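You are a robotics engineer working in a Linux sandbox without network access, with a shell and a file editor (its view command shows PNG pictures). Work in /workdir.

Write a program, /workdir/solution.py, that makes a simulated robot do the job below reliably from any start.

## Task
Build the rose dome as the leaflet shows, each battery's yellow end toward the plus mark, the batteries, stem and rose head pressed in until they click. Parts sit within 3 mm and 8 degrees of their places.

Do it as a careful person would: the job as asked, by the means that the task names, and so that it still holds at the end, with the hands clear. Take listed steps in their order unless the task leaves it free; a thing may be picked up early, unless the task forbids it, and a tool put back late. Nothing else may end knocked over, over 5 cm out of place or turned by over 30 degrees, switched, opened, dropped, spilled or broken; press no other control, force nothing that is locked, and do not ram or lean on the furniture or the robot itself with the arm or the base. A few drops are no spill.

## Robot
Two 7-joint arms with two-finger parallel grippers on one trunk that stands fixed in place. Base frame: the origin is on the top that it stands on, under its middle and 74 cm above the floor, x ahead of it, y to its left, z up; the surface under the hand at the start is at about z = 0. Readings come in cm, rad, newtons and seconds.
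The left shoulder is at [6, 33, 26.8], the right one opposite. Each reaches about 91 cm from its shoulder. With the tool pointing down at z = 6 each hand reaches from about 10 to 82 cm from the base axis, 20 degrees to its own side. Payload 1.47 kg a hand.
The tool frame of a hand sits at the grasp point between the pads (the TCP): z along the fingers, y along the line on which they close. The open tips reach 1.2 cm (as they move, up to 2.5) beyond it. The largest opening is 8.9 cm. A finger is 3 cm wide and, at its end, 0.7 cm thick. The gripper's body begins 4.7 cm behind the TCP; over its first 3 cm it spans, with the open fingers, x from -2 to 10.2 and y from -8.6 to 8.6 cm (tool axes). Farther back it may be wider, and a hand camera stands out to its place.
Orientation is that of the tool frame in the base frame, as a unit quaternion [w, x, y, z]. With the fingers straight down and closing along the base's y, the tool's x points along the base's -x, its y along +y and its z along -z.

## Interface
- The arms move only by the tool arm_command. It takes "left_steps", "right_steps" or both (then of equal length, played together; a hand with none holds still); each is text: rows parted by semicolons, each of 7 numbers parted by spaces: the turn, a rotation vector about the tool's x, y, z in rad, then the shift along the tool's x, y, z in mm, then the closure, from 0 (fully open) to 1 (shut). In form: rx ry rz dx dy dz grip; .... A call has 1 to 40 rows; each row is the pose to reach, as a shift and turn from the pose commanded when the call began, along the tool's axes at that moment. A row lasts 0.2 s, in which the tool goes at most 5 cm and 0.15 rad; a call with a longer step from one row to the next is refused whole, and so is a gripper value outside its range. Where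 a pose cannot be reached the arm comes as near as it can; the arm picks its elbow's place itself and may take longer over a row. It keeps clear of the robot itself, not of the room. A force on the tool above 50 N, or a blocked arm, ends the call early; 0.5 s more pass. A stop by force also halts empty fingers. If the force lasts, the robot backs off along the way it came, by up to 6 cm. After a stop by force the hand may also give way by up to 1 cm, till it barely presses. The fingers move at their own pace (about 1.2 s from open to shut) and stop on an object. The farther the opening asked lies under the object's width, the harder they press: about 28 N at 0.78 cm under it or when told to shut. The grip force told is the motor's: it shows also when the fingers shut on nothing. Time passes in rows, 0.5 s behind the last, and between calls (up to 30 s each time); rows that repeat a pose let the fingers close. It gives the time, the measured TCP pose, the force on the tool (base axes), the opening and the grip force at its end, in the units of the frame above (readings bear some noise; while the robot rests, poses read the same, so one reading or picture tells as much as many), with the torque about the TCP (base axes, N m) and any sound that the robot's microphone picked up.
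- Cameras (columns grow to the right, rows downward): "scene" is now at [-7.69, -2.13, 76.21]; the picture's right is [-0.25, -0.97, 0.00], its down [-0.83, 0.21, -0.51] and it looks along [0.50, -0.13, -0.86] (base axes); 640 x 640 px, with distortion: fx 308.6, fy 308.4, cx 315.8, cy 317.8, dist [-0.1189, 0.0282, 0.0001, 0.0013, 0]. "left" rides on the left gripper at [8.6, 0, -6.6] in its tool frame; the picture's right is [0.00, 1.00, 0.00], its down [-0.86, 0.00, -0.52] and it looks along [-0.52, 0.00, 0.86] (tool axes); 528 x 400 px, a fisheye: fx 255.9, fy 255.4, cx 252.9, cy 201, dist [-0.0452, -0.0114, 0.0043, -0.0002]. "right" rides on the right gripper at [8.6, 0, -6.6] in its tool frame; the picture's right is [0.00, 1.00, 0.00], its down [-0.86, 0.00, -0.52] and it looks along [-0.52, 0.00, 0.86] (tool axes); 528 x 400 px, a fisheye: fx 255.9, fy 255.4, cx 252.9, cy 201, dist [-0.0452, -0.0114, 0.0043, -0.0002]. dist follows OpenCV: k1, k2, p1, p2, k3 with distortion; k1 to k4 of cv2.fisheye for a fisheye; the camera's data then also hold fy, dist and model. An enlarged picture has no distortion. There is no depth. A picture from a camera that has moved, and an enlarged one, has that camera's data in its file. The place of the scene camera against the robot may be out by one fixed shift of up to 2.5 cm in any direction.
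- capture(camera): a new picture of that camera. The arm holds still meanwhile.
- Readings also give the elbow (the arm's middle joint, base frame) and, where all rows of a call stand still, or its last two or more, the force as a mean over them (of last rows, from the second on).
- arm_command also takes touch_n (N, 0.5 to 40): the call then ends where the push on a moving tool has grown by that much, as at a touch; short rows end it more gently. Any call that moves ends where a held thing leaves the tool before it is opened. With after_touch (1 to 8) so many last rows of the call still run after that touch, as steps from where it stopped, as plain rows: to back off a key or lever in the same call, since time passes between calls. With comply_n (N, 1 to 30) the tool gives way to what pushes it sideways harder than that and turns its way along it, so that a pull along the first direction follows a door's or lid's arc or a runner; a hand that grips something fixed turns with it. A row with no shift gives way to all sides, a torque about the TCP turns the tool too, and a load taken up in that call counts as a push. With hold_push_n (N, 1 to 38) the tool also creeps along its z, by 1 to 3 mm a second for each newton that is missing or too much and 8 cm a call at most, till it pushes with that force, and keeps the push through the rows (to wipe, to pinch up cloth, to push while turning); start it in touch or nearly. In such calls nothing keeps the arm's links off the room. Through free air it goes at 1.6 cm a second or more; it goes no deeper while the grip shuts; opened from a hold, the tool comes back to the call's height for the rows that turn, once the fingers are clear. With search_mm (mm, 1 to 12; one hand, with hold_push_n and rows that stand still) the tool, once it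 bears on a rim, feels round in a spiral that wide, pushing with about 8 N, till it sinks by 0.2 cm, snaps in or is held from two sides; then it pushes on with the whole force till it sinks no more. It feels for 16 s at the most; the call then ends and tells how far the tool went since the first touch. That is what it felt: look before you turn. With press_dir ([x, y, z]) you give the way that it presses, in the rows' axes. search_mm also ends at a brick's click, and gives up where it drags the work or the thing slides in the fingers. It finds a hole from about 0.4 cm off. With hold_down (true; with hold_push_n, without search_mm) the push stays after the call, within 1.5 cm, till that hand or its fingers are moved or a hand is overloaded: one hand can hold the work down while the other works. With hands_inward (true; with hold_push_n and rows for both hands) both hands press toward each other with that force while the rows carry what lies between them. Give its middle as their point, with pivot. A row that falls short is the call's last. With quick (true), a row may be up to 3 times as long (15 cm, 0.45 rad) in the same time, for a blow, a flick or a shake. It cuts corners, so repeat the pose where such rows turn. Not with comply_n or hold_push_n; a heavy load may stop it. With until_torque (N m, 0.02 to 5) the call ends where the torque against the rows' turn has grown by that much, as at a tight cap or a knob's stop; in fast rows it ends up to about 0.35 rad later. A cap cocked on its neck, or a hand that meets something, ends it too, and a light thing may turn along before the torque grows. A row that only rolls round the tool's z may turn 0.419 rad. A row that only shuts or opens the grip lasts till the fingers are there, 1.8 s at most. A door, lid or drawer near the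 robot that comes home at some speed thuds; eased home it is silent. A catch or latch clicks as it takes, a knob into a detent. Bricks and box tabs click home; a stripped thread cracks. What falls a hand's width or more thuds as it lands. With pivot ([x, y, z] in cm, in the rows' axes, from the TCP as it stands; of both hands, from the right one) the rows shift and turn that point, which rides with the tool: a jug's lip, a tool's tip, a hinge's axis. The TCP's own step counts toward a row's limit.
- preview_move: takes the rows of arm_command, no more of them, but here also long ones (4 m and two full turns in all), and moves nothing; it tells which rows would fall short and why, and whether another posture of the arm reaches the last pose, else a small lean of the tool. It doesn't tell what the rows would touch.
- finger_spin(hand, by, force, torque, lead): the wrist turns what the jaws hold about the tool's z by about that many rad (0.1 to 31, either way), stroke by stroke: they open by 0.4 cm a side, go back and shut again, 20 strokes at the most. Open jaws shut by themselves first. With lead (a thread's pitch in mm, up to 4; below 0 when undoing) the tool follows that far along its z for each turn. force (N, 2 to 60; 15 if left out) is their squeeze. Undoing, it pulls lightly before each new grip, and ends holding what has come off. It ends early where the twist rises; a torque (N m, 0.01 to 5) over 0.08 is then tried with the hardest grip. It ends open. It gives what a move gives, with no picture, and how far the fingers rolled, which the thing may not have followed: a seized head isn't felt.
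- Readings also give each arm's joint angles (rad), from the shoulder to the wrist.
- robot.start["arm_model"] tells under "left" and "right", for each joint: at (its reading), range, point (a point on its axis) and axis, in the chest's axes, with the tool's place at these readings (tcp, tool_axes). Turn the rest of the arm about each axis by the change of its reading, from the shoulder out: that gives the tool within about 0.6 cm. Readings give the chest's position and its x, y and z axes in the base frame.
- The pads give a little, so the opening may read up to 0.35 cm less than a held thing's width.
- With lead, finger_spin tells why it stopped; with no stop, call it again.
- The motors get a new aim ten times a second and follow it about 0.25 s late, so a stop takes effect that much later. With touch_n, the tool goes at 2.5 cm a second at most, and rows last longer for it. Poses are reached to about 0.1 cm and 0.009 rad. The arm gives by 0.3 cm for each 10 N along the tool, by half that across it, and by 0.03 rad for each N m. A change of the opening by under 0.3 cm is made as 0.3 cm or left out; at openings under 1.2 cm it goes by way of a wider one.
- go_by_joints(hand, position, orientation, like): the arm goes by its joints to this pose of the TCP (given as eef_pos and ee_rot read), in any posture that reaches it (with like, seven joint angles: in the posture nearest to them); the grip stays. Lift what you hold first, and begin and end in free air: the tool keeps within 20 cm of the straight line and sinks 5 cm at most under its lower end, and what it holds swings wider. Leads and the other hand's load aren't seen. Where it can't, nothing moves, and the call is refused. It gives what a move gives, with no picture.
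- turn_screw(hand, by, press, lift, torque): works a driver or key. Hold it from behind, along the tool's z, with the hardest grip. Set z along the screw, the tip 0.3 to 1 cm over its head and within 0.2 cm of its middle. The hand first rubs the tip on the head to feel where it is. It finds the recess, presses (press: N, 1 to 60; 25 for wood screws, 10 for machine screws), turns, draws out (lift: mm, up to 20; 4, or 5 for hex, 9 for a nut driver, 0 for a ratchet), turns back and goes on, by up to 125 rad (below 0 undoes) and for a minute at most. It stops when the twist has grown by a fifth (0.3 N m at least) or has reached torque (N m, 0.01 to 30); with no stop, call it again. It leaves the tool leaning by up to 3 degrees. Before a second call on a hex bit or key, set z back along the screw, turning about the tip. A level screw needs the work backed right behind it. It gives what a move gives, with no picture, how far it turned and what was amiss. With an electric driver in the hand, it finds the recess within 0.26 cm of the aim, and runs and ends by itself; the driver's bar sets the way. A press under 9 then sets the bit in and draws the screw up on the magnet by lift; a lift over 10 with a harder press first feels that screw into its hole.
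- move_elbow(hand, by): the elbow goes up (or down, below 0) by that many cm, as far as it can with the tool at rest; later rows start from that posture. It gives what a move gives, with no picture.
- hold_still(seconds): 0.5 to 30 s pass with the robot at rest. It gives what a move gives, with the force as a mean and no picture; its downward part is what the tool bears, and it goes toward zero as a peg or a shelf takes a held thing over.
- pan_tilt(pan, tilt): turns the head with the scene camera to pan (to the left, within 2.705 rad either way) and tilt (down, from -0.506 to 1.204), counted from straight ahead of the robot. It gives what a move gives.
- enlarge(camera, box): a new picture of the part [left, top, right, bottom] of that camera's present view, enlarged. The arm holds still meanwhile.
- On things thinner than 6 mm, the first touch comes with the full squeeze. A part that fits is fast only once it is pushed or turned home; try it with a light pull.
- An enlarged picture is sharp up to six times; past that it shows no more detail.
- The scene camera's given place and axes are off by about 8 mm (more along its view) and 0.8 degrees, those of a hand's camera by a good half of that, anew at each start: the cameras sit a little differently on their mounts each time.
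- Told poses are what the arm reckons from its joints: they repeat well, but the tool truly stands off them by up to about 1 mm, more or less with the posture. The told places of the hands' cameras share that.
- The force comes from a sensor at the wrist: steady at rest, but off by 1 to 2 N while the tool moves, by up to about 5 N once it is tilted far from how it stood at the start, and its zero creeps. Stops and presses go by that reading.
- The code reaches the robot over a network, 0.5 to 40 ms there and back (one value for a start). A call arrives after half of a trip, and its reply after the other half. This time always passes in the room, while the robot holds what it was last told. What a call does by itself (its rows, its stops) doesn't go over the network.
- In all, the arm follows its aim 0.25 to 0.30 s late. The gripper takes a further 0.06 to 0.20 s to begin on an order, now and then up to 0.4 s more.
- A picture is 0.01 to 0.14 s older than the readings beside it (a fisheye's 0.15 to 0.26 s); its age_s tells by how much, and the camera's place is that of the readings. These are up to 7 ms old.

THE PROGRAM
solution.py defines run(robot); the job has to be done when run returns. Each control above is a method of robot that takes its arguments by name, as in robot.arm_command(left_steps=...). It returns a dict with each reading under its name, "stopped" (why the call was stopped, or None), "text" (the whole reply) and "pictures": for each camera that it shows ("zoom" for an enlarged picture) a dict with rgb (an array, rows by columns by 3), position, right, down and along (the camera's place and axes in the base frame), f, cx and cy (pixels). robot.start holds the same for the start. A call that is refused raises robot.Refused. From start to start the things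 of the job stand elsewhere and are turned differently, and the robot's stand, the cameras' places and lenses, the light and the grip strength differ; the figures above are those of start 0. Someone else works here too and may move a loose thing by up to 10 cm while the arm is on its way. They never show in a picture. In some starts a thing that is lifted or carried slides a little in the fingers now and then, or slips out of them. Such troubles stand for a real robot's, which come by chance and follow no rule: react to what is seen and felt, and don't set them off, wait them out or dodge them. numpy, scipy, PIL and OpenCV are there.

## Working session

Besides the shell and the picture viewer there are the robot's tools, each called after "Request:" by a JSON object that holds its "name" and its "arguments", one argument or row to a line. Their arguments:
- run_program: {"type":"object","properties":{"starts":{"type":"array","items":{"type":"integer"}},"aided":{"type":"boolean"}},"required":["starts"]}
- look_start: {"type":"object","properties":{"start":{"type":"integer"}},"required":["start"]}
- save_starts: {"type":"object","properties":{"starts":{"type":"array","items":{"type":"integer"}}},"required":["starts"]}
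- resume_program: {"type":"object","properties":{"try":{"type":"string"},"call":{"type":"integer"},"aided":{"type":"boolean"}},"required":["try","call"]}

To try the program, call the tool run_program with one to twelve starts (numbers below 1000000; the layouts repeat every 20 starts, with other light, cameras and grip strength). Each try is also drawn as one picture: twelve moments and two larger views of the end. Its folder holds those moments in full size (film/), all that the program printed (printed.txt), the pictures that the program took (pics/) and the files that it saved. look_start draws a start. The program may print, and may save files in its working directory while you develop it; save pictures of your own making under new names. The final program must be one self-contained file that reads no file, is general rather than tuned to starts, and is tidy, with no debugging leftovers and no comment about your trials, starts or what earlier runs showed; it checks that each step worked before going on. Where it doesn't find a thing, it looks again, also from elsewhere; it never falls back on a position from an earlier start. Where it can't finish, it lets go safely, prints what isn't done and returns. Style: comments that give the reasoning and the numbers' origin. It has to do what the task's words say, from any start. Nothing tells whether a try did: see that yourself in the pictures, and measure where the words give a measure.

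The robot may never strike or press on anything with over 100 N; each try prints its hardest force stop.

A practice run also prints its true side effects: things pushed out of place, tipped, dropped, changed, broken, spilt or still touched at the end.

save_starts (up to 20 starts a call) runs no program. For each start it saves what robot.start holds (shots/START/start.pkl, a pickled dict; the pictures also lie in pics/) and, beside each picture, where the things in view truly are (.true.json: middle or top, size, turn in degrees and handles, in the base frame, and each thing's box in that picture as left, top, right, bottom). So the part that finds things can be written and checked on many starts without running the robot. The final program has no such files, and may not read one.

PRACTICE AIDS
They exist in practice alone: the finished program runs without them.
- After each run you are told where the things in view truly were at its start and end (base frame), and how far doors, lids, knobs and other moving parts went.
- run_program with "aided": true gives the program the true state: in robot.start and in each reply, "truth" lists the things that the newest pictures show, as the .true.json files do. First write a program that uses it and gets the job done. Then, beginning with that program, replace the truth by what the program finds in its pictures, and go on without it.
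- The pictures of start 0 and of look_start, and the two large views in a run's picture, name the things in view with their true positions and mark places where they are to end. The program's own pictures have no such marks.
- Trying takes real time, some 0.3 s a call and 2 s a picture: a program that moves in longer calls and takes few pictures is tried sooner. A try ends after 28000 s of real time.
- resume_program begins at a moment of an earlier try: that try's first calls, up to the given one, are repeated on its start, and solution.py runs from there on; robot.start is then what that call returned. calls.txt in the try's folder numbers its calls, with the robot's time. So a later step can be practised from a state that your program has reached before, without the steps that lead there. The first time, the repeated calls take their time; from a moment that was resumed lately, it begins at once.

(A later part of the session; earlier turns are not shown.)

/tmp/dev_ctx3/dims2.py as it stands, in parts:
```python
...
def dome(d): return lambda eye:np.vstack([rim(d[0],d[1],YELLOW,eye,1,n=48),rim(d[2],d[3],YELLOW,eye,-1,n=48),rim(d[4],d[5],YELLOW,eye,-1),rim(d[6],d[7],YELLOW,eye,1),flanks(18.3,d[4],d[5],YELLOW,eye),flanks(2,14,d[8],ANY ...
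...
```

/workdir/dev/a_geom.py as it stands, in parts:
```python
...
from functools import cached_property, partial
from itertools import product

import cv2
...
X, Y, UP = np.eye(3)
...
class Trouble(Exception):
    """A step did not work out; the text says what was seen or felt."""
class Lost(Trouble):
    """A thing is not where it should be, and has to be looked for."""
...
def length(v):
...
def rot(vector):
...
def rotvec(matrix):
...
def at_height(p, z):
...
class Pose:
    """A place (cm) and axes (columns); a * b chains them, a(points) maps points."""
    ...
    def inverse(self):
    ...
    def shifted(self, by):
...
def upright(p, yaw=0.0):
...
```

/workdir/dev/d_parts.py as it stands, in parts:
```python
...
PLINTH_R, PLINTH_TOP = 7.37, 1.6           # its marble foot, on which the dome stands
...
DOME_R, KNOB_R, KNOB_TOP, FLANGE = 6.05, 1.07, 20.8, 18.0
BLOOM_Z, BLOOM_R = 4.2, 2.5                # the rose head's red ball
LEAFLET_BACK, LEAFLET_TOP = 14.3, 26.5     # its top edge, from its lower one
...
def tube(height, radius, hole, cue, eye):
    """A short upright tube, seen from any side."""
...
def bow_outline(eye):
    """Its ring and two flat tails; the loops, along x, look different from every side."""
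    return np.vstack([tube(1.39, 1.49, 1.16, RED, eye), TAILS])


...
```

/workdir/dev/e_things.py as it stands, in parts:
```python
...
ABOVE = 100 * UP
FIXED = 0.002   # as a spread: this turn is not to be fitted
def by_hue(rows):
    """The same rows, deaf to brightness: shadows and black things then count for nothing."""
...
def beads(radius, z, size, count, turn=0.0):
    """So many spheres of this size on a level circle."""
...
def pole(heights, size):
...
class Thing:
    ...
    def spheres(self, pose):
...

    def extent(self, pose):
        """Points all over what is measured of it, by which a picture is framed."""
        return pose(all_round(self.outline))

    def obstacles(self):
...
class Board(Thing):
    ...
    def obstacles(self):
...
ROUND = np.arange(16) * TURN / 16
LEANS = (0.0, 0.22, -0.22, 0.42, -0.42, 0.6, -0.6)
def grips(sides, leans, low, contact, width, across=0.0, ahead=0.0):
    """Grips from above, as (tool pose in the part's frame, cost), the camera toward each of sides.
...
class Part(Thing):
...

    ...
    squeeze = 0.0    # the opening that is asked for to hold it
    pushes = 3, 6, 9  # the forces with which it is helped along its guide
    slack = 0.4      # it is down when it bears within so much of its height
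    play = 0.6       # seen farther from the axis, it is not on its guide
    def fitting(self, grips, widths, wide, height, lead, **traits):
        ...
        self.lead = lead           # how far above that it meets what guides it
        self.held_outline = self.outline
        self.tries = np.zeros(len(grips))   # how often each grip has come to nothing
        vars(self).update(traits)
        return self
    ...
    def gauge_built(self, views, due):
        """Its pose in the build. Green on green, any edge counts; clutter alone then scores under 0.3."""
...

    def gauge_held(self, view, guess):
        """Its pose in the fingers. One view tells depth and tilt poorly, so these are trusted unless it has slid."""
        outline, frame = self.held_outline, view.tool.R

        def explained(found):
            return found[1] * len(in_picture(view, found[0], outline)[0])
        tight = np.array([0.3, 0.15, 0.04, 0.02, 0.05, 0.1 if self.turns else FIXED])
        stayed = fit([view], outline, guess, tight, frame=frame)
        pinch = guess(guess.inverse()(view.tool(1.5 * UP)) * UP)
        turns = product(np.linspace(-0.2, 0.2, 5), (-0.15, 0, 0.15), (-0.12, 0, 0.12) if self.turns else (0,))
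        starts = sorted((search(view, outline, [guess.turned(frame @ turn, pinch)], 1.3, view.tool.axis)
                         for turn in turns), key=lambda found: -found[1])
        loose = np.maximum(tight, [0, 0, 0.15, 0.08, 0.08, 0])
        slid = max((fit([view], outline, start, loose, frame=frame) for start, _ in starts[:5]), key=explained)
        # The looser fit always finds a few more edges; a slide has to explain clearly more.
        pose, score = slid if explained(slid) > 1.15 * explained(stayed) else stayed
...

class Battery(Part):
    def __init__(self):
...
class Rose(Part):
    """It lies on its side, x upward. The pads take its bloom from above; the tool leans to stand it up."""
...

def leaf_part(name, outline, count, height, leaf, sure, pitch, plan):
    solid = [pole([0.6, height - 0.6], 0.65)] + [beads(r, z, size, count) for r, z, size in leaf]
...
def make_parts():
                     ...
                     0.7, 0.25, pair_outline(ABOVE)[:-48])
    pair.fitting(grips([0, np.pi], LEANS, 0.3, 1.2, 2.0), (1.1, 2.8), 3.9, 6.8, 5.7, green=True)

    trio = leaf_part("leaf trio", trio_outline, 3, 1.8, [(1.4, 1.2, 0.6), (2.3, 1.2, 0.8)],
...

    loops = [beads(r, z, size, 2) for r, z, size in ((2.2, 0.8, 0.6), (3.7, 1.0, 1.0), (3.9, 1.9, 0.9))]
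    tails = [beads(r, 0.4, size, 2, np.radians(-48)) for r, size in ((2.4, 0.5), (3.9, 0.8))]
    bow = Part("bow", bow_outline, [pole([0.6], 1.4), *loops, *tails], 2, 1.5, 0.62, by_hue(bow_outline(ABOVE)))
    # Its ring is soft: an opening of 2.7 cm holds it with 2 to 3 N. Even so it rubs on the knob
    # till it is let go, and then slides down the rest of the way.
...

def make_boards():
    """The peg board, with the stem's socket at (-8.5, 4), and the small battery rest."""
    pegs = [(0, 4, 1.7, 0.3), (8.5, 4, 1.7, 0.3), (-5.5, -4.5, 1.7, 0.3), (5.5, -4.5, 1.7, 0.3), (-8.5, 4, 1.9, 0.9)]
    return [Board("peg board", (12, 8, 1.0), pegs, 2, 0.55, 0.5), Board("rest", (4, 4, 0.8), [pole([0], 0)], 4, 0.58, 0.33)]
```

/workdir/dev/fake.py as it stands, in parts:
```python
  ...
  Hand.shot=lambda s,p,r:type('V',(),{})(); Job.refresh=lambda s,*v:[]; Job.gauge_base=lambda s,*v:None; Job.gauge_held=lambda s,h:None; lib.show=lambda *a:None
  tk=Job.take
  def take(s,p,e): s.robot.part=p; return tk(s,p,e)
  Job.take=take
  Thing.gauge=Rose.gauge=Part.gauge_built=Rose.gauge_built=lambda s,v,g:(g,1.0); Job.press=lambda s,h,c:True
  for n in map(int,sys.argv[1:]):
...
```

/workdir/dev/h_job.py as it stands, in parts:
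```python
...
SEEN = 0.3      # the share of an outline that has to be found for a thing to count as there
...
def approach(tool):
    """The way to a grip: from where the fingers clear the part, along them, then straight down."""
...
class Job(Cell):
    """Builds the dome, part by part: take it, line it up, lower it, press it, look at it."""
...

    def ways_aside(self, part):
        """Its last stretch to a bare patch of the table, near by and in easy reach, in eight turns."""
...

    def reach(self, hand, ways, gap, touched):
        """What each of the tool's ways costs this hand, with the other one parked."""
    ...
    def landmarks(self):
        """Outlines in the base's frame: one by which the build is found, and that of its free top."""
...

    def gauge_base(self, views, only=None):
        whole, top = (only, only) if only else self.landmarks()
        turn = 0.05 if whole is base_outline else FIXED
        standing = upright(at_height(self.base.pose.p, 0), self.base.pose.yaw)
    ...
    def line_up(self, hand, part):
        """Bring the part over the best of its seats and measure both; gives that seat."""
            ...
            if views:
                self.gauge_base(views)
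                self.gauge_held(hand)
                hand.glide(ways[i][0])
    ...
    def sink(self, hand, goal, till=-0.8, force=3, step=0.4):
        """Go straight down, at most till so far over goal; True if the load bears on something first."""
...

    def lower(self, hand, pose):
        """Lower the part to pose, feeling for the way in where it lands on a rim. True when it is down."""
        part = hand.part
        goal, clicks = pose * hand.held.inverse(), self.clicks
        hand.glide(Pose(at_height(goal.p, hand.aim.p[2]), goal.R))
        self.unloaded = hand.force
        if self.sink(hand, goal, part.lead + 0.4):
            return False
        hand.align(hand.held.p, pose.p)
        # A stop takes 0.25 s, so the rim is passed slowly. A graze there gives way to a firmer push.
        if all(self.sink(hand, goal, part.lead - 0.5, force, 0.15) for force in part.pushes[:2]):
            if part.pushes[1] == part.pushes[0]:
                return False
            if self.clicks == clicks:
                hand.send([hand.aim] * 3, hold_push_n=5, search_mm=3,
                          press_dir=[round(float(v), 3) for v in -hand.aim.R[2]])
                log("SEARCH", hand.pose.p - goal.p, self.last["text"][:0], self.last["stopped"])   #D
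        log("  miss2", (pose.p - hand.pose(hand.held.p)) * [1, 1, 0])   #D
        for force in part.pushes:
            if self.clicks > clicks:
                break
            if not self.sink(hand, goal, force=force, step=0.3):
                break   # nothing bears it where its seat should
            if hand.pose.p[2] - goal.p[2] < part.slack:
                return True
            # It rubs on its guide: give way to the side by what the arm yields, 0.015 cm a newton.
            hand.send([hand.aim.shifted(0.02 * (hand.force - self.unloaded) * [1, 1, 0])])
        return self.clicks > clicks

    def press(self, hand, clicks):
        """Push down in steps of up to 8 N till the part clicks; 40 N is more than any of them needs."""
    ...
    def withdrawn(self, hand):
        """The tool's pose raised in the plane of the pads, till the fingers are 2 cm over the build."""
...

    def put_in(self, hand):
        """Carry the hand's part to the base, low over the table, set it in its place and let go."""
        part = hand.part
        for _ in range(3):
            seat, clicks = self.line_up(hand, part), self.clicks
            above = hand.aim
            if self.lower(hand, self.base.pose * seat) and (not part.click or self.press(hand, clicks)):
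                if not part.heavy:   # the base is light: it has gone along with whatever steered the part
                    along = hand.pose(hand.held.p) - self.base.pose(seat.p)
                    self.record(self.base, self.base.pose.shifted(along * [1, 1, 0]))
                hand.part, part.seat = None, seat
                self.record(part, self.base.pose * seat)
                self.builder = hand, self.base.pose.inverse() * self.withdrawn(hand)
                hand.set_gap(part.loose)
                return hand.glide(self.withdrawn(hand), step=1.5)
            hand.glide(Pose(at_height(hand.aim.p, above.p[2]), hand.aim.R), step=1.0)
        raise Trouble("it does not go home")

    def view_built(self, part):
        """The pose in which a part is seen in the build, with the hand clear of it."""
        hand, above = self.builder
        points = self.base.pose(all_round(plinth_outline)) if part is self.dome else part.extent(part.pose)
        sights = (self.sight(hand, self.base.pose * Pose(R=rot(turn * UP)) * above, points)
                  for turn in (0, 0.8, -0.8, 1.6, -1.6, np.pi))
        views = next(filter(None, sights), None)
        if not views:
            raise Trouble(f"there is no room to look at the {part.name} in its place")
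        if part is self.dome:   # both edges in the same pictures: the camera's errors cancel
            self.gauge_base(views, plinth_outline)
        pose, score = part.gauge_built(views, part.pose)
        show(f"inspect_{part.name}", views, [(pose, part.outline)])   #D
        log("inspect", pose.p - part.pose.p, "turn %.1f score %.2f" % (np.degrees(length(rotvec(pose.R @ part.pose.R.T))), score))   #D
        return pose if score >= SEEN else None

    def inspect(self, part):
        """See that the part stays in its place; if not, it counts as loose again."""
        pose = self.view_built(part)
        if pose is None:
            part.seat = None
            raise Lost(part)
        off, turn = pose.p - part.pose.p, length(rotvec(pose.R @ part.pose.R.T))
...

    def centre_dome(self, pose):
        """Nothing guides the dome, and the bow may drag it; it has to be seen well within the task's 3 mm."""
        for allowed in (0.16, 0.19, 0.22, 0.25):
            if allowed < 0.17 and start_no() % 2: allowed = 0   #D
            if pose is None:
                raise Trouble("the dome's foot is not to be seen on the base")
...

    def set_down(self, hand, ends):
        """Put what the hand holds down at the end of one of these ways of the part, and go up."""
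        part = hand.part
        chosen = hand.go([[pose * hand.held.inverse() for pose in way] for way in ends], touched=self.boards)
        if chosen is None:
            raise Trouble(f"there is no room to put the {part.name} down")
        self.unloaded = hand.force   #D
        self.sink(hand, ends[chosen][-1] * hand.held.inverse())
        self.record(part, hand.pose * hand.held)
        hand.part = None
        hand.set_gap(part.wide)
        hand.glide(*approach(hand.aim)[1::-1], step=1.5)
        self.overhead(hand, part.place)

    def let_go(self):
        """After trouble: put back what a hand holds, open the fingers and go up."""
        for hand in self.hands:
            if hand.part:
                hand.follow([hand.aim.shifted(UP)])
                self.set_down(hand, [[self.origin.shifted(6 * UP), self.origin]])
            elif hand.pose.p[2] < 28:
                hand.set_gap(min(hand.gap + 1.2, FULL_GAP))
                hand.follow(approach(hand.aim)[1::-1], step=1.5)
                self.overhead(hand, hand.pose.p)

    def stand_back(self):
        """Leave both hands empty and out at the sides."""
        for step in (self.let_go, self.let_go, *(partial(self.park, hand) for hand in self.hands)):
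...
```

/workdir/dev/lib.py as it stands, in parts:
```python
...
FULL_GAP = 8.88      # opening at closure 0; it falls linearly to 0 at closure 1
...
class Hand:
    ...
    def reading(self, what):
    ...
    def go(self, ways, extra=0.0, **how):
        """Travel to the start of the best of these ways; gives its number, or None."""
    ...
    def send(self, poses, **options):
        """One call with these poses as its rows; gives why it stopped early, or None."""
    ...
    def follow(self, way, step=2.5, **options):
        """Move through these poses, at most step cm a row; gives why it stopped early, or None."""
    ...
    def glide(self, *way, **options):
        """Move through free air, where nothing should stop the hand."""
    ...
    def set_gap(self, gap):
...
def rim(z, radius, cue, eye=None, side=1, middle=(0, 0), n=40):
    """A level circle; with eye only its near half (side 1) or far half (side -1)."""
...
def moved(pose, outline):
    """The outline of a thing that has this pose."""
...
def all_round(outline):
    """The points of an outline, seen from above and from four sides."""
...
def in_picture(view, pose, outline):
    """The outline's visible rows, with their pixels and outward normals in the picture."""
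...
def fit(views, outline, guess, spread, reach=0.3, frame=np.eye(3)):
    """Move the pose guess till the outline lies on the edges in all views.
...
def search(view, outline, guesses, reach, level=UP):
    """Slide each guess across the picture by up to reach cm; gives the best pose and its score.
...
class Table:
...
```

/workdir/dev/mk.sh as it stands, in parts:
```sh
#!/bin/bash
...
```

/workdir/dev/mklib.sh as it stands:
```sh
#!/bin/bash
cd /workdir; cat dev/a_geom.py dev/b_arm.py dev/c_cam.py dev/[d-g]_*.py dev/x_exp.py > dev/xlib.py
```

```bash
cd /workdir; cat > /tmp/e1.py <<'E'
import sys; sys.path.insert(0,'dev'); from ed import *
sub('a_geom.py','from itertools import product\n','')
cut('e_things.py','    def gauge_held(self, view, guess):\n        """Its pose in the fingers.','class Battery','''    def gauge_held(self, view, guess):
        """Its pose in the fingers. One view tells depth poorly, so that is trusted unless it has slid."""
        spread = np.array([0.3, 0.15, 0.04, 0.02, 0.05, 0.1 if self.turns else FIXED])
        found, _ = search(view, self.held_outline, [guess], 1.3, view.tool.axis)
        fits = [fit([view], self.held_outline, start, spread, frame=view.tool.R) for start in (guess, found)]
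        # Mostly it has stayed where it was; a slide has to explain clearly more edges.
        stayed, slid = (score * len(in_picture(view, pose, self.held_outline)[0]) for pose, score in fits)
        pose, score = fits[int(slid > 1.15 * stayed)]
        if length(pose.p - guess.p) > 0.25:
            spread[2], spread[4] = 0.5, 0.12
            pose, score = fit([view], self.held_outline, pose, spread, frame=view.tool.R)
        return pose, score


''')
sub('e_things.py','''    pushes = 3, 6, 9  # the forces with which it is helped along its guide
''','''    eased = None     # if it is soft: the opening at which it has its own shape again
    pushes = 3, 6, 4, 9  # the forces with which it is helped onto its guide and along it
''')
sub('e_things.py','''def leaf_part(''','''class Bow(Part):
    """It is soft: the fingers squash it along the line on which they close, and it springs back."""

    def __init__(self):
        loops = [beads(r, z, size, 2) for r, z, size in ((2.2, 0.8, 0.6), (3.7, 1.0, 1.0), (3.9, 1.9, 0.9))]
        tails = [beads(r, 0.4, size, 2, np.radians(-48)) for r, size in ((2.4, 0.5), (3.9, 0.8))]
        super().__init__("bow", bow_outline, [pole([0.6], 1.4), *loops, *tails], 2, 1.5, 0.62, by_hue(bow_outline(ABOVE)))
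        # The pads take its ring between loops and tails. An opening of 1.8 cm holds it with about 10 N,
        # but only from 2.75 cm on does the ring pass over the knob. Let go, it slides down that.
        self.fitting(grips([-0.47, np.pi - 0.47], LEANS, 0.2, 0.8, 2.4), (1.6, 3.2), 4.3, PLINTH_TOP + FLANGE,
                     KNOB_TOP - FLANGE, squeeze=1.8, eased=2.75, pushes=(3, 3, 3), slack=1.8)

    def gauge_held(self, view, guess):
        across = guess.R.T @ view.tool.R[:, 1]
        squash = np.eye(3) - (1 - view.gap / (2 * BOW_R)) * np.outer(across, across)
        self.held_outline = moved(Pose(R=squash), bow_outline)
        return super().gauge_held(view, guess)


def leaf_part(''')
cut('e_things.py','''
    loops = [beads(r, z, size, 2) for r, z, size in ((2.2, 0.8, 0.6), (3.7, 1.0, 1.0), (3.9, 1.9, 0.9))]
    tails = [beads(r, 0.4, size, 2, np.radians(-48)) for r, size in ((2.4, 0.5), (3.9, 0.8))]
    bow = Part''','''

def make_boards''','''    return [Battery(), Battery(), cover, ring, stem, pair, trio, star, Rose(), dome, Bow()]
''')
sub('e_things.py','''    pair.fitting(grips([0, np.pi], LEANS, 0.3, 1.2, 2.0), (1.1, 2.8), 3.9, 6.8, 5.7, green=True)
''','''    # Pinched by its leaves' edges it would roll; leaning, the fingers reach its hub with one corner.
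    pair.fitting(grips([0, np.pi], [0.42, -0.42], 0.9, 1.3, 1.3) + grips([0, np.pi], [0.6, -0.6], 0.7, 1.1, 1.3),
                 (1.1, 1.7), 2.7, 6.8, 5.7, green=True)
''')
sub('d_parts.py','BLOOM_Z, BLOOM_R','BOW_R = 1.49                               # the ring in the middle of the bow\nBLOOM_Z, BLOOM_R')
sub('d_parts.py','tube(1.39, 1.49, 1.16','tube(1.39, BOW_R, 1.16')
cut('h_job.py','    def lower(self','    def press(','''    def lower(self, hand, pose):
        """Lower the part to pose, feeling for the way in where it lands on a rim. True when it is down."""
        part = hand.part
        goal, clicks = pose * hand.held.inverse(), self.clicks
        hand.glide(Pose(at_height(goal.p, hand.aim.p[2]), goal.R))
        self.unloaded = hand.force
        if self.sink(hand, goal, part.lead + 0.4):
            return False
        if part.eased:   # so loose a grip may lose it, so it is eased only when the knob is right under it
            self.sink(hand, goal, part.lead, step=0.15)
            hand.set_gap(part.eased)
            log("eased", hand.gap, hand.reading("finger_force"))   #D
        for force in part.pushes:
            # A stop takes 0.25 s, so the rim is passed slowly.
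            bears = self.sink(hand, goal, part.lead - 0.5, force, 0.15) or self.sink(hand, goal, force=force, step=0.3)
            over = hand.pose.p[2] - goal.p[2]
            if self.clicks > clicks or not bears or over < part.slack:
                return bears or self.clicks > clicks
            if over > part.lead - 0.6 and force == 6:   # a mere graze would have given way to that
                hand.send([hand.aim] * 3, hold_push_n=5, search_mm=3, press_dir=[round(float(v), 3) for v in -hand.aim.R[2]])
                log("SEARCH", hand.pose.p - goal.p, self.last["text"][:0], self.last["stopped"])   #D
                if self.clicks > clicks:
                    return True
        # Held askew, it may jam on its guide; let go, it slides down by itself.
        return not part.click and over < part.lead - 1.0

''')
cut('h_job.py','    def put_in(self','    def centre_dome(','''    def put_in(self, hand):
        """Carry the hand's part to the base, low over the table, set it in its place and let go."""
        part = hand.part
        for _ in range(3):
            seat, clicks = self.line_up(hand, part), self.clicks
            above = hand.aim
            try:
                down = self.lower(hand, self.base.pose * seat) and (not part.click or self.press(hand, clicks))
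            except Lost:   # it has slid out right over its place, so that is where it is looked for
                down = True
            if down:
                hand.part, part.seat, part.fast = None, seat, self.clicks > clicks
                self.record(part, self.base.pose * seat)
                self.builder = hand, self.base.pose.inverse() * self.withdrawn(hand)
                hand.set_gap(part.loose)
                return hand.glide(self.withdrawn(hand), step=1.5)
            hand.set_gap(part.squeeze)
            hand.glide(Pose(at_height(hand.aim.p, above.p[2]), hand.aim.R), step=1.0)
        raise Trouble("it does not go home")

    def view_built(self, part):
        """The pose in which a part is seen in the build, with the hand clear of it."""
        hand, above = self.builder
        # The base is light and goes along with whatever steers a part, so it is measured in the same pictures.
        marks = (plinth_outline,) * 2 if part is self.dome else () if self.dome.seat else self.landmarks()
        points = np.vstack([self.base.pose(all_round(mark)) for mark in marks] + [part.extent(part.pose)] * (part is not self.dome))
        sights = (self.sight(hand, self.base.pose * Pose(R=rot(turn * UP)) * above, points)
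                  for turn in (0, 0.8, -0.8, 1.6, -1.6, np.pi))
        views = next(filter(None, sights), None)
        if not views:
            raise Trouble(f"there is no room to look at the {part.name} in its place")
        if marks:
            self.gauge_base(views, *marks)
        pose, score = part.gauge_built(views, part.pose)
        show(f"inspect_{part.name}", views, [(pose, part.outline)])   #D
        log("inspect", pose.p - part.pose.p, "turn %.1f score %.2f" % (np.degrees(length(rotvec(pose.R @ part.pose.R.T))), score))   #D
        return pose if score >= SEEN else None

    def inspect(self, part):
        """See that the part stays in its place; if not, it counts as loose again."""
        pose = self.view_built(part)
        if pose is None:
            part.seat = None
            raise Lost(part)
        off, turn = pose.p - part.pose.p, length(rotvec(pose.R @ part.pose.R.T))
        if max(length(off[:2]), abs(off[2])) > part.play or turn > np.radians(5.5) or part.click and not part.fast:
            part.seat, part.pose = None, pose
            raise Trouble(f"it sits loose, {length(off):.1f} cm and {np.degrees(turn):.0f} degrees off its place")
        if self.dome.seat:
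            self.centre_dome(pose if part is self.dome else self.view_built(self.dome))
        if part is not self.parts[-1]:
            self.glance(self.builder[0], self.base)

''')
sub('h_job.py','''    def gauge_base(self, views, only=None):
        whole, top = (only, only) if only else self.landmarks()
''','''    def gauge_base(self, views, whole, top):
''')
sub('h_job.py','self.gauge_base(views)\n','self.gauge_base(views, *self.landmarks())\n')
sub('h_job.py','            if allowed < 0.17 and start_no() % 2: allowed = 0   #D\n','')
sub('e_things.py','''        self.held_outline = self.outline
''','''        self.held_outline = self.outline
        self.fast = False          # whether it has clicked
''')
cut('h_job.py','    def ways_aside(self','    def reach(','''    def ways_aside(self, part, count=1):
        """Its last stretch to so many bare patches of the table, near by and in easy reach, in eight turns."""
        pose = part.pose or self.origin
        place = pose(part.middle)
        spots = np.mgrid[20:51:2.5, -50:51:2.5, 1:2].reshape(3, -1).T
        # Tall things need a wider berth than flat ones: the gripper's body is 8 cm wider than the fingers.
        room = np.min([np.minimum(distance(spots), distance(spots + 9 * UP) - 8 * (distance(spots + 9 * UP) < 14))
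                       for distance in self.obstacles([part])[1:]], 0)
        room = np.minimum(room, length(spots[:, None, :2] - FEET).min(1) - 15)
        merit, ends = np.minimum(room, part.core + 8) - 0.05 * length(spots - place), []
        foot = Pose(-at_height(place, part.spheres(pose)[:, 2:] @ [1, -1]).min()) * pose
        for _ in range(count):
            spot = spots[merit.argmax()]
            merit[length(spots - spot) < 12] = -np.inf
            ends += [upright(at_height(spot, 0), turn) * foot for turn in ROUND[::2]]
        return [[end.shifted(6 * UP), end] for end in ends]

''')
sub('h_job.py','''        foot = Pose(-at_height(place, part.spheres(pose)[:, 2:] @ [1, -1]).min()) * pose
''','''        foot = pose.shifted(-at_height(place, part.lowest(pose)))
''')
sub('e_things.py','''    def extent(self, pose):
        """Points all over''','''    def lowest(self, pose):
        """The height of its underside."""
        return pose.p[2] if pose.tilt < 0.1 else (self.spheres(pose)[:, 2:] @ [1, -1]).min()

    def extent(self, pose):
        """Points all over''')
cut('h_job.py','    def set_down(self','    def stand_back(','''    def set_down(self, hand, ends):
        """Put what the hand holds down at the end of one of these ways of the part, or else elsewhere, and go up."""
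        part = hand.part
        spare = self.ways_aside(part, 5)
        ways = [[pose * hand.held.inverse() for pose in way] for way in ends + spare]
        chosen = hand.go(ways, [0] * len(ends) + [6] * len(spare), touched=self.boards)
        self.unloaded = hand.force   #D
        # With no way to anywhere, it is at least lowered onto what is under it.
        self.sink(hand, hand.aim.shifted(-part.lowest(hand.aim * hand.held) * UP) if chosen is None else ways[chosen][-1])
        self.record(part, hand.pose * hand.held)
        hand.part = None
        hand.set_gap(part.wide)
        hand.glide(*approach(hand.aim)[1::-1], step=1.5)
        self.overhead(hand, part.place)

    def let_go(self):
        """After trouble: put back what a hand holds, open the fingers and go up."""
        for hand in self.hands:
            if hand.part:
                hand.follow([hand.aim.shifted(UP)])
                self.set_down(hand, [[self.origin.shifted(6 * UP), self.origin]])
            elif hand.pose.p[2] < 28:
                hand.set_gap(min(hand.gap + 1.2, FULL_GAP))
                hand.follow(approach(hand.aim)[1::-1], step=1.5)
                self.overhead(hand, hand.pose.p)

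''')
E
python3 /tmp/e1.py; sed -i 's/Job.press=lambda s,h,c:True/Job.press=lambda s,h,c:setattr(s,"clicks",s.clicks+1) or True/' dev/fake.py; dev/mk.sh; (python3 dev/fake.py 0 1 2 3 4 5 6 7 8 9 > /tmp/f1.txt 2>&1 &  python3 dev/fake.py 10 11 12 13 14 15 16 17 18 19 > /tmp/f2.txt 2>&1; wait); cat /tmp/f1.txt /tmp/f2.txt
```

```text
2270 solution.py
0 30s 82 287 [battery: it does not go home] [battery: it does not go home] [moss cover: it does not go home] [light ring: it does not go home] [stem: it does not go home] [leaf pair: it does not go home] [leaf trio: it does not go home] [sepal star: it does not go home] [rose head: it does not go home] [dome: it does not go home] [bow: it does not go home]
1 32s 88 287 [battery: it does not go home] [battery: it does not go home] [moss cover: it does not go home] [light ring: it does not go home] [stem: it does not go home] [leaf pair: it does not go home] [leaf trio: it does not go home] [sepal star: it does not go home] [rose head: it does not go home] [dome: it does not go home] [bow: it does not go home]
2 38s 86 287 [battery: it does not go home] [battery: it does not go home] [moss cover: it does not go home] [light ring: it does not go home] [stem: it does not go home] [leaf pair: it does not go home] [leaf trio: it does not go home] [sepal star: it does not go home] [rose head: it does not go home] [dome: it does not go home] [bow: it does not go home]
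3 31s 78 287 [battery: it does not go home] [battery: it does not go home] [moss cover: it does not go home] [light ring: it does not go home] [stem: it does not go home] [leaf pair: it does not go home] [leaf trio: it does not go home] [sepal star: it does not go home] [rose head: it does not go home] [dome: it does not go home] [bow: it does not go home]
4 32s 92 287 [battery: it does not go home] [battery: it does not go home] [moss cover: it does not go home] [light ring: it does not go home] [stem: it does not go home] [leaf pair: it does not go home] [leaf trio: it does not go home] [sepal star: it does not go home] [rose head: it does not go home] [dome: it does not go home] [bow: it does not go home]
5 33s 88 287 [battery: it does not go home] [battery: it does not go home] [moss cover: it does not go home] [light ring: it does not go home] [stem: it does not go home] [leaf pair: it does not go home] [leaf trio: it does not go home] [sepal star: it does not go home] [rose head: it does not go home] [dome: it does not go home] [bow: it does not go home]
6 36s 86 297 [battery: it does not go home] [battery: it does not go home] [moss cover: it does not go home] [light ring: it does not go home] [stem: it does not go home] [leaf pair: it does not go home] [leaf trio: it does not go home] [sepal star: it does not go home] [rose head: it does not go home] [dome: it does not go home] [bow: it does not go home]
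7 33s 73 287 [battery: it does not go home] [battery: it does not go home] [moss cover: it does not go home] [light ring: it does not go home] [stem: it does not go home] [leaf pair: it does not go home] [leaf trio: it does not go home] [sepal star: it does not go home] [rose head: it does not go home] [dome: it does not go home] [bow: it does not go home]
8 33s 98 287 [battery: it does not go home] [battery: it does not go home] [moss cover: it does not go home] [light ring: it does not go home] [stem: it does not go home] [leaf pair: it does not go home] [leaf trio: it does not go home] [sepal star: it does not go home] [rose head: it does not go home] [dome: it does not go home] [bow: it does not go home]
9 34s 94 287 [battery: it does not go home] [battery: it does not go home] [moss cover: it does not go home] [light ring: it does not go home] [stem: it does not go home] [leaf pair: it does not go home] [leaf trio: it does not go home] [sepal star: it does not go home] [rose head: it does not go home] [dome: it does not go home] [bow: it does not go home]
10 32s 88 297 [battery: it does not go home] [battery: it does not go home] [moss cover: it does not go home] [light ring: it does not go home] [stem: it does not go home] [leaf pair: it does not go home] [leaf trio: it does not go home] [sepal star: it does not go home] [rose head: it does not go home] [dome: it does not go home] [bow: it does not go home]
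11 34s 90 287 [battery: it does not go home] [battery: it does not go home] [moss cover: it does not go home] [light ring: it does not go home] [stem: it does not go home] [leaf pair: it does not go home] [leaf trio: it does not go home] [sepal star: it does not go home] [rose head: it does not go home] [dome: it does not go home] [bow: it does not go home]
12 37s 79 287 [battery: it does not go home] [battery: it does not go home] [moss cover: it does not go home] [light ring: it does not go home] [stem: it does not go home] [leaf pair: it does not go home] [leaf trio: it does not go home] [sepal star: it does not go home] [rose head: it does not go home] [dome: it does not go home] [bow: it does not go home]
13 32s 84 287 [battery: it does not go home] [battery: it does not go home] [moss cover: it does not go home] [light ring: it does not go home] [stem: it does not go home] [leaf pair: it does not go home] [leaf trio: it does not go home] [sepal star: it does not go home] [rose head: it does not go home] [dome: it does not go home] [bow: it does not go home]
14 32s 94 287 [battery: it does not go home] [battery: it does not go home] [moss cover: it does not go home] [light ring: it does not go home] [stem: it does not go home] [leaf pair: it does not go home] [leaf trio: it does not go home] [sepal star: it does not go home] [rose head: it does not go home] [dome: it does not go home] [bow: it does not go home]
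15 31s 85 287 [battery: it does not go home] [battery: it does not go home] [moss cover: it does not go home] [light ring: it does not go home] [stem: it does not go home] [leaf pair: it does not go home] [leaf trio: it does not go home] [sepal star: it does not go home] [rose head: it does not go home] [dome: it does not go home] [bow: it does not go home]
16 34s 77 287 [battery: it does not go home] [battery: it does not go home] [moss cover: it does not go home] [light ring: it does not go home] [stem: it does not go home] [leaf pair: it does not go home] [leaf trio: it does not go home] [sepal star: it does not go home] [rose head: it does not go home] [dome: it does not go home] [bow: it does not go home]
17 34s 91 287 [battery: it does not go home] [battery: it does not go home] [moss cover: it does not go home] [light ring: it does not go home] [stem: it does not go home] [leaf pair: it does not go home] [leaf trio: it does not go home] [sepal star: it does not go home] [rose head: it does not go home] [dome: it does not go home] [bow: it does not go home]
18 30s 88 287 [battery: it does not go home] [battery: it does not go home] [moss cover: it does not go home] [light ring: it does not go home] [stem: it does not go home] [leaf pair: it does not go home] [leaf trio: it does not go home] [sepal star: it does not go home] [rose head: it does not go home] [dome: it does not go home] [bow: it does not go home]
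19 30s 81 287 [battery: it does not go home] [battery: it does not go home] [moss cover: it does not go home] [light ring: it does not go home] [stem: it does not go home] [leaf pair: it does not go home] [leaf trio: it does not go home] [sepal star: it does not go home] [rose head: it does not go home] [dome: it does not go home] [bow: it does not go home]
```

```bash
cd /workdir; python3 - <<'E'
import sys; sys.path.insert(0,'dev'); from ed import *
sub('fake.py',"  tk=Job.take\n","  Job.lower=lambda s,h,p:h.glide(p*h.held.inverse()) or True\n  tk=Job.take\n")
E
(python3 dev/fake.py 0 1 2 3 4 5 6 7 8 9 > /tmp/f1.txt 2>&1 &  python3 dev/fake.py 10 11 12 13 14 15 16 17 18 19 > /tmp/f2.txt 2>&1; wait); cat /tmp/f1.txt /tmp/f2.txt | cut -c1-200; grep -h "plan leaf pair" /tmp/fake*.txt | uniq | cut -c1-130; grep -c "MAKE WAY" /tmp/fake*.txt | grep -v ":0"
```

```text
0 26s 83 146 l r r r l r r r r r r
1 24s 90 146 r r l r l l l l l l l
2 27s 84 146 l l l l l l l l r r l
3 25s 86 146 l l l l l r l l l r l
4 26s 85 146 l l r l l l l l l r r
5 28s 88 146 l l l l l r l r r r l
6 29s 89 156 r r r r l l l l l r r
7 28s 77 146 l l l l l l l l r r r
8 29s 97 146 r r l r l l l r r r l
9 31s 104 146 l l l r l r l r l r r
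10 27s 90 156 r r r r l l l l l r l
11 26s 94 146 l l l r l l r r l r r
12 27s 82 146 r l l l l l l l r r r
13 26s 86 146 l l l l l r r l l r r
14 25s 95 146 l r r r l r l l r r r
15 26s 85 146 r r r r l l l l l r l
16 28s 79 146 r r r r l l l l l r r
17 28s 88 146 r r l l l l r l r r r
18 26s 90 146 l r r r l l l l l r l
19 26s 85 146 r r r r l l l r l l l
plan leaf pair 8 [(4.3, 'l', 0.42, 1.4), (4.4, 'r', 0.42, 1.4), (5.2, 'l', -0.42, 1.4)]
plan leaf pair 8 [(4.4, 'r', 0.42, 1.4), (4.5, 'l', 0.42, 1.4), (5.2, 'l', -0.42, 1.4)]
plan leaf pair 3 [(7.0, 'l', 0.42, 1.4), (8.1, 'l', 0.6, 1.2), (8.8, 'l', -0.6, 1.2)]
plan leaf pair 3 [(6.1, 'l', 0.42, 1.4), (8.4, 'l', 0.6, 1.2), (9.0, 'l', -0.6, 1.2)]
plan leaf pair 0 []
plan leaf pair 8 [(4.2, 'l', -0.42, 1.4), (4.3, 'l', -0.42, 1.4), (4.4, 'l', 0.42, 1.4)]
plan leaf pair 0 []
plan leaf pair 8 [(4.3, 'l', -0.42, 1.4), (4.3, 'l', -0.42, 1.4), (4.6, 'l', 0.42, 1.4)]
plan leaf pair 8 [(4.2, 'l', -0.42, 1.4), (4.3, 'l', -0.42, 1.4), (4.4, 'l', 0.42, 1.4)]
plan leaf pair 8 [(3.9, 'l', 0.42, 0.59), (4.1, 'l', -0.42, 0.59), (5.7, 'l', 0.42, 0.4)]
plan leaf pair 8 [(3.9, 'l', 0.42, 0.59), (4.2, 'l', -0.42, 0.59), (5.8, 'l', 0.42, 0.4)]
plan leaf pair 12 [(3.9, 'l', 0.42, 1.4), (3.9, 'l', 0.42, 1.4), (4.0, 'l', -0.42, 1.4)]
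plan leaf pair 12 [(4.0, 'l', 0.42, 1.4), (4.0, 'l', -0.42, 1.4), (4.0, 'l', 0.42, 1.4)]
plan leaf pair 6 [(5.2, 'r', -0.42, 1.4), (5.7, 'l', -0.42, 1.4), (5.9, 'r', 0.42, 1.4)]
plan leaf pair 6 [(4.8, 'r', -0.42, 1.4), (5.3, 'r', 0.42, 1.4), (6.1, 'l', -0.42, 1.4)]
plan leaf pair 14 [(4.5, 'r', 0.42, 1.4), (4.6, 'r', -0.42, 1.4), (4.6, 'r', 0.42, 1.4)]
plan leaf pair 14 [(3.8, 'r', 0.42, 1.4), (3.9, 'r', -0.42, 1.4), (3.9, 'r', -0.42, 1.4)]
plan leaf pair 1 [(10.3, 'l', -0.6, 1.2)]
plan leaf pair 2 [(10.2, 'l', 0.6, 1.2), (10.4, 'l', -0.6, 1.2)]
plan leaf pair 4 [(4.4, 'l', 0.42, 1.4), (4.9, 'l', -0.42, 1.4), (7.1, 'l', -0.6, 1.2)]
plan leaf pair 4 [(4.3, 'l', 0.42, 1.4), (4.8, 'l', -0.42, 1.4), (7.0, 'l', 0.6, 1.2)]
plan leaf pair 7 [(3.9, 'l', -0.42, 1.4), (4.2, 'l', 0.42, 1.4), (4.6, 'l', -0.42, 1.4)]
plan leaf pair 7 [(3.8, 'l', -0.42, 1.4), (4.2, 'l', 0.42, 1.4), (4.6, 'l', -0.42, 1.4)]
plan leaf pair 6 [(11.2, 'l', 0.42, -0.03), (11.8, 'r', 0.42, -0.03), (11.9, 'r', -0.42, -0.03)]
plan leaf pair 6 [(11.3, 'l', 0.42, -0.03), (11.8, 'r', 0.42, -0.03), (11.9, 'r', -0.42, -0.03)]
plan leaf pair 12 [(3.8, 'l', 0.42, 1.4), (3.9, 'l', 0.42, 1.4), (4.1, 'l', -0.42, 1.4)]
plan leaf pair 8 [(3.9, 'l', 0.42, 1.16), (4.0, 'l', 0.42, 1.02), (4.5, 'l', -0.42, 1.16)]
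plan leaf pair 2 [(5.6, 'l', -0.42, 1.4), (5.8, 'r', -0.42, 1.4)]
plan leaf pair 2 [(5.8, 'r', -0.42, 1.4), (5.8, 'l', -0.42, 1.4)]
plan leaf pair 14 [(4.6, 'l', -0.42, 1.4), (4.8, 'r', 0.42, 1.4), (4.8, 'r', -0.42, 1.4)]
plan leaf pair 12 [(4.7, 'r', 0.42, 1.4), (4.8, 'r', -0.42, 1.4), (4.8, 'l', 0.42, 1.4)]
plan leaf pair 12 [(4.0, 'r', 0.42, 1.4), (4.1, 'r', -0.42, 1.4), (5.2, 'l', 0.42, 1.4)]
plan leaf pair 10 [(4.3, 'l', 0.42, 1.4), (4.4, 'r', 0.42, 1.4), (4.5, 'l', -0.42, 1.4)]
plan leaf pair 10 [(4.1, 'l', 0.42, 0.65), (4.5, 'r', 0.42, 0.91), (4.8, 'r', -0.42, 0.91)]
plan leaf pair 10 [(4.2, 'l', 0.42, 0.65), (4.5, 'r', 0.42, 0.91), (4.8, 'r', -0.42, 0.91)]
plan leaf pair 4 [(4.0, 'l', 0.42, 1.4), (5.1, 'l', -0.42, 1.4), (7.8, 'l', 0.6, 1.2)]
plan leaf pair 4 [(4.1, 'l', 0.42, 1.4), (4.9, 'l', -0.42, 1.4), (7.9, 'l', -0.6, 1.2)]
plan leaf pair 12 [(4.4, 'r', 0.42, 1.4), (4.6, 'r', -0.42, 1.4), (4.9, 'l', 0.42, 1.4)]
plan leaf pair 12 [(4.0, 'r', 0.42, 1.4), (4.2, 'r', -0.42, 1.4), (5.1, 'l', 0.42, 1.4)]
/tmp/fake10.txt:1
/tmp/fake6.txt:1
```

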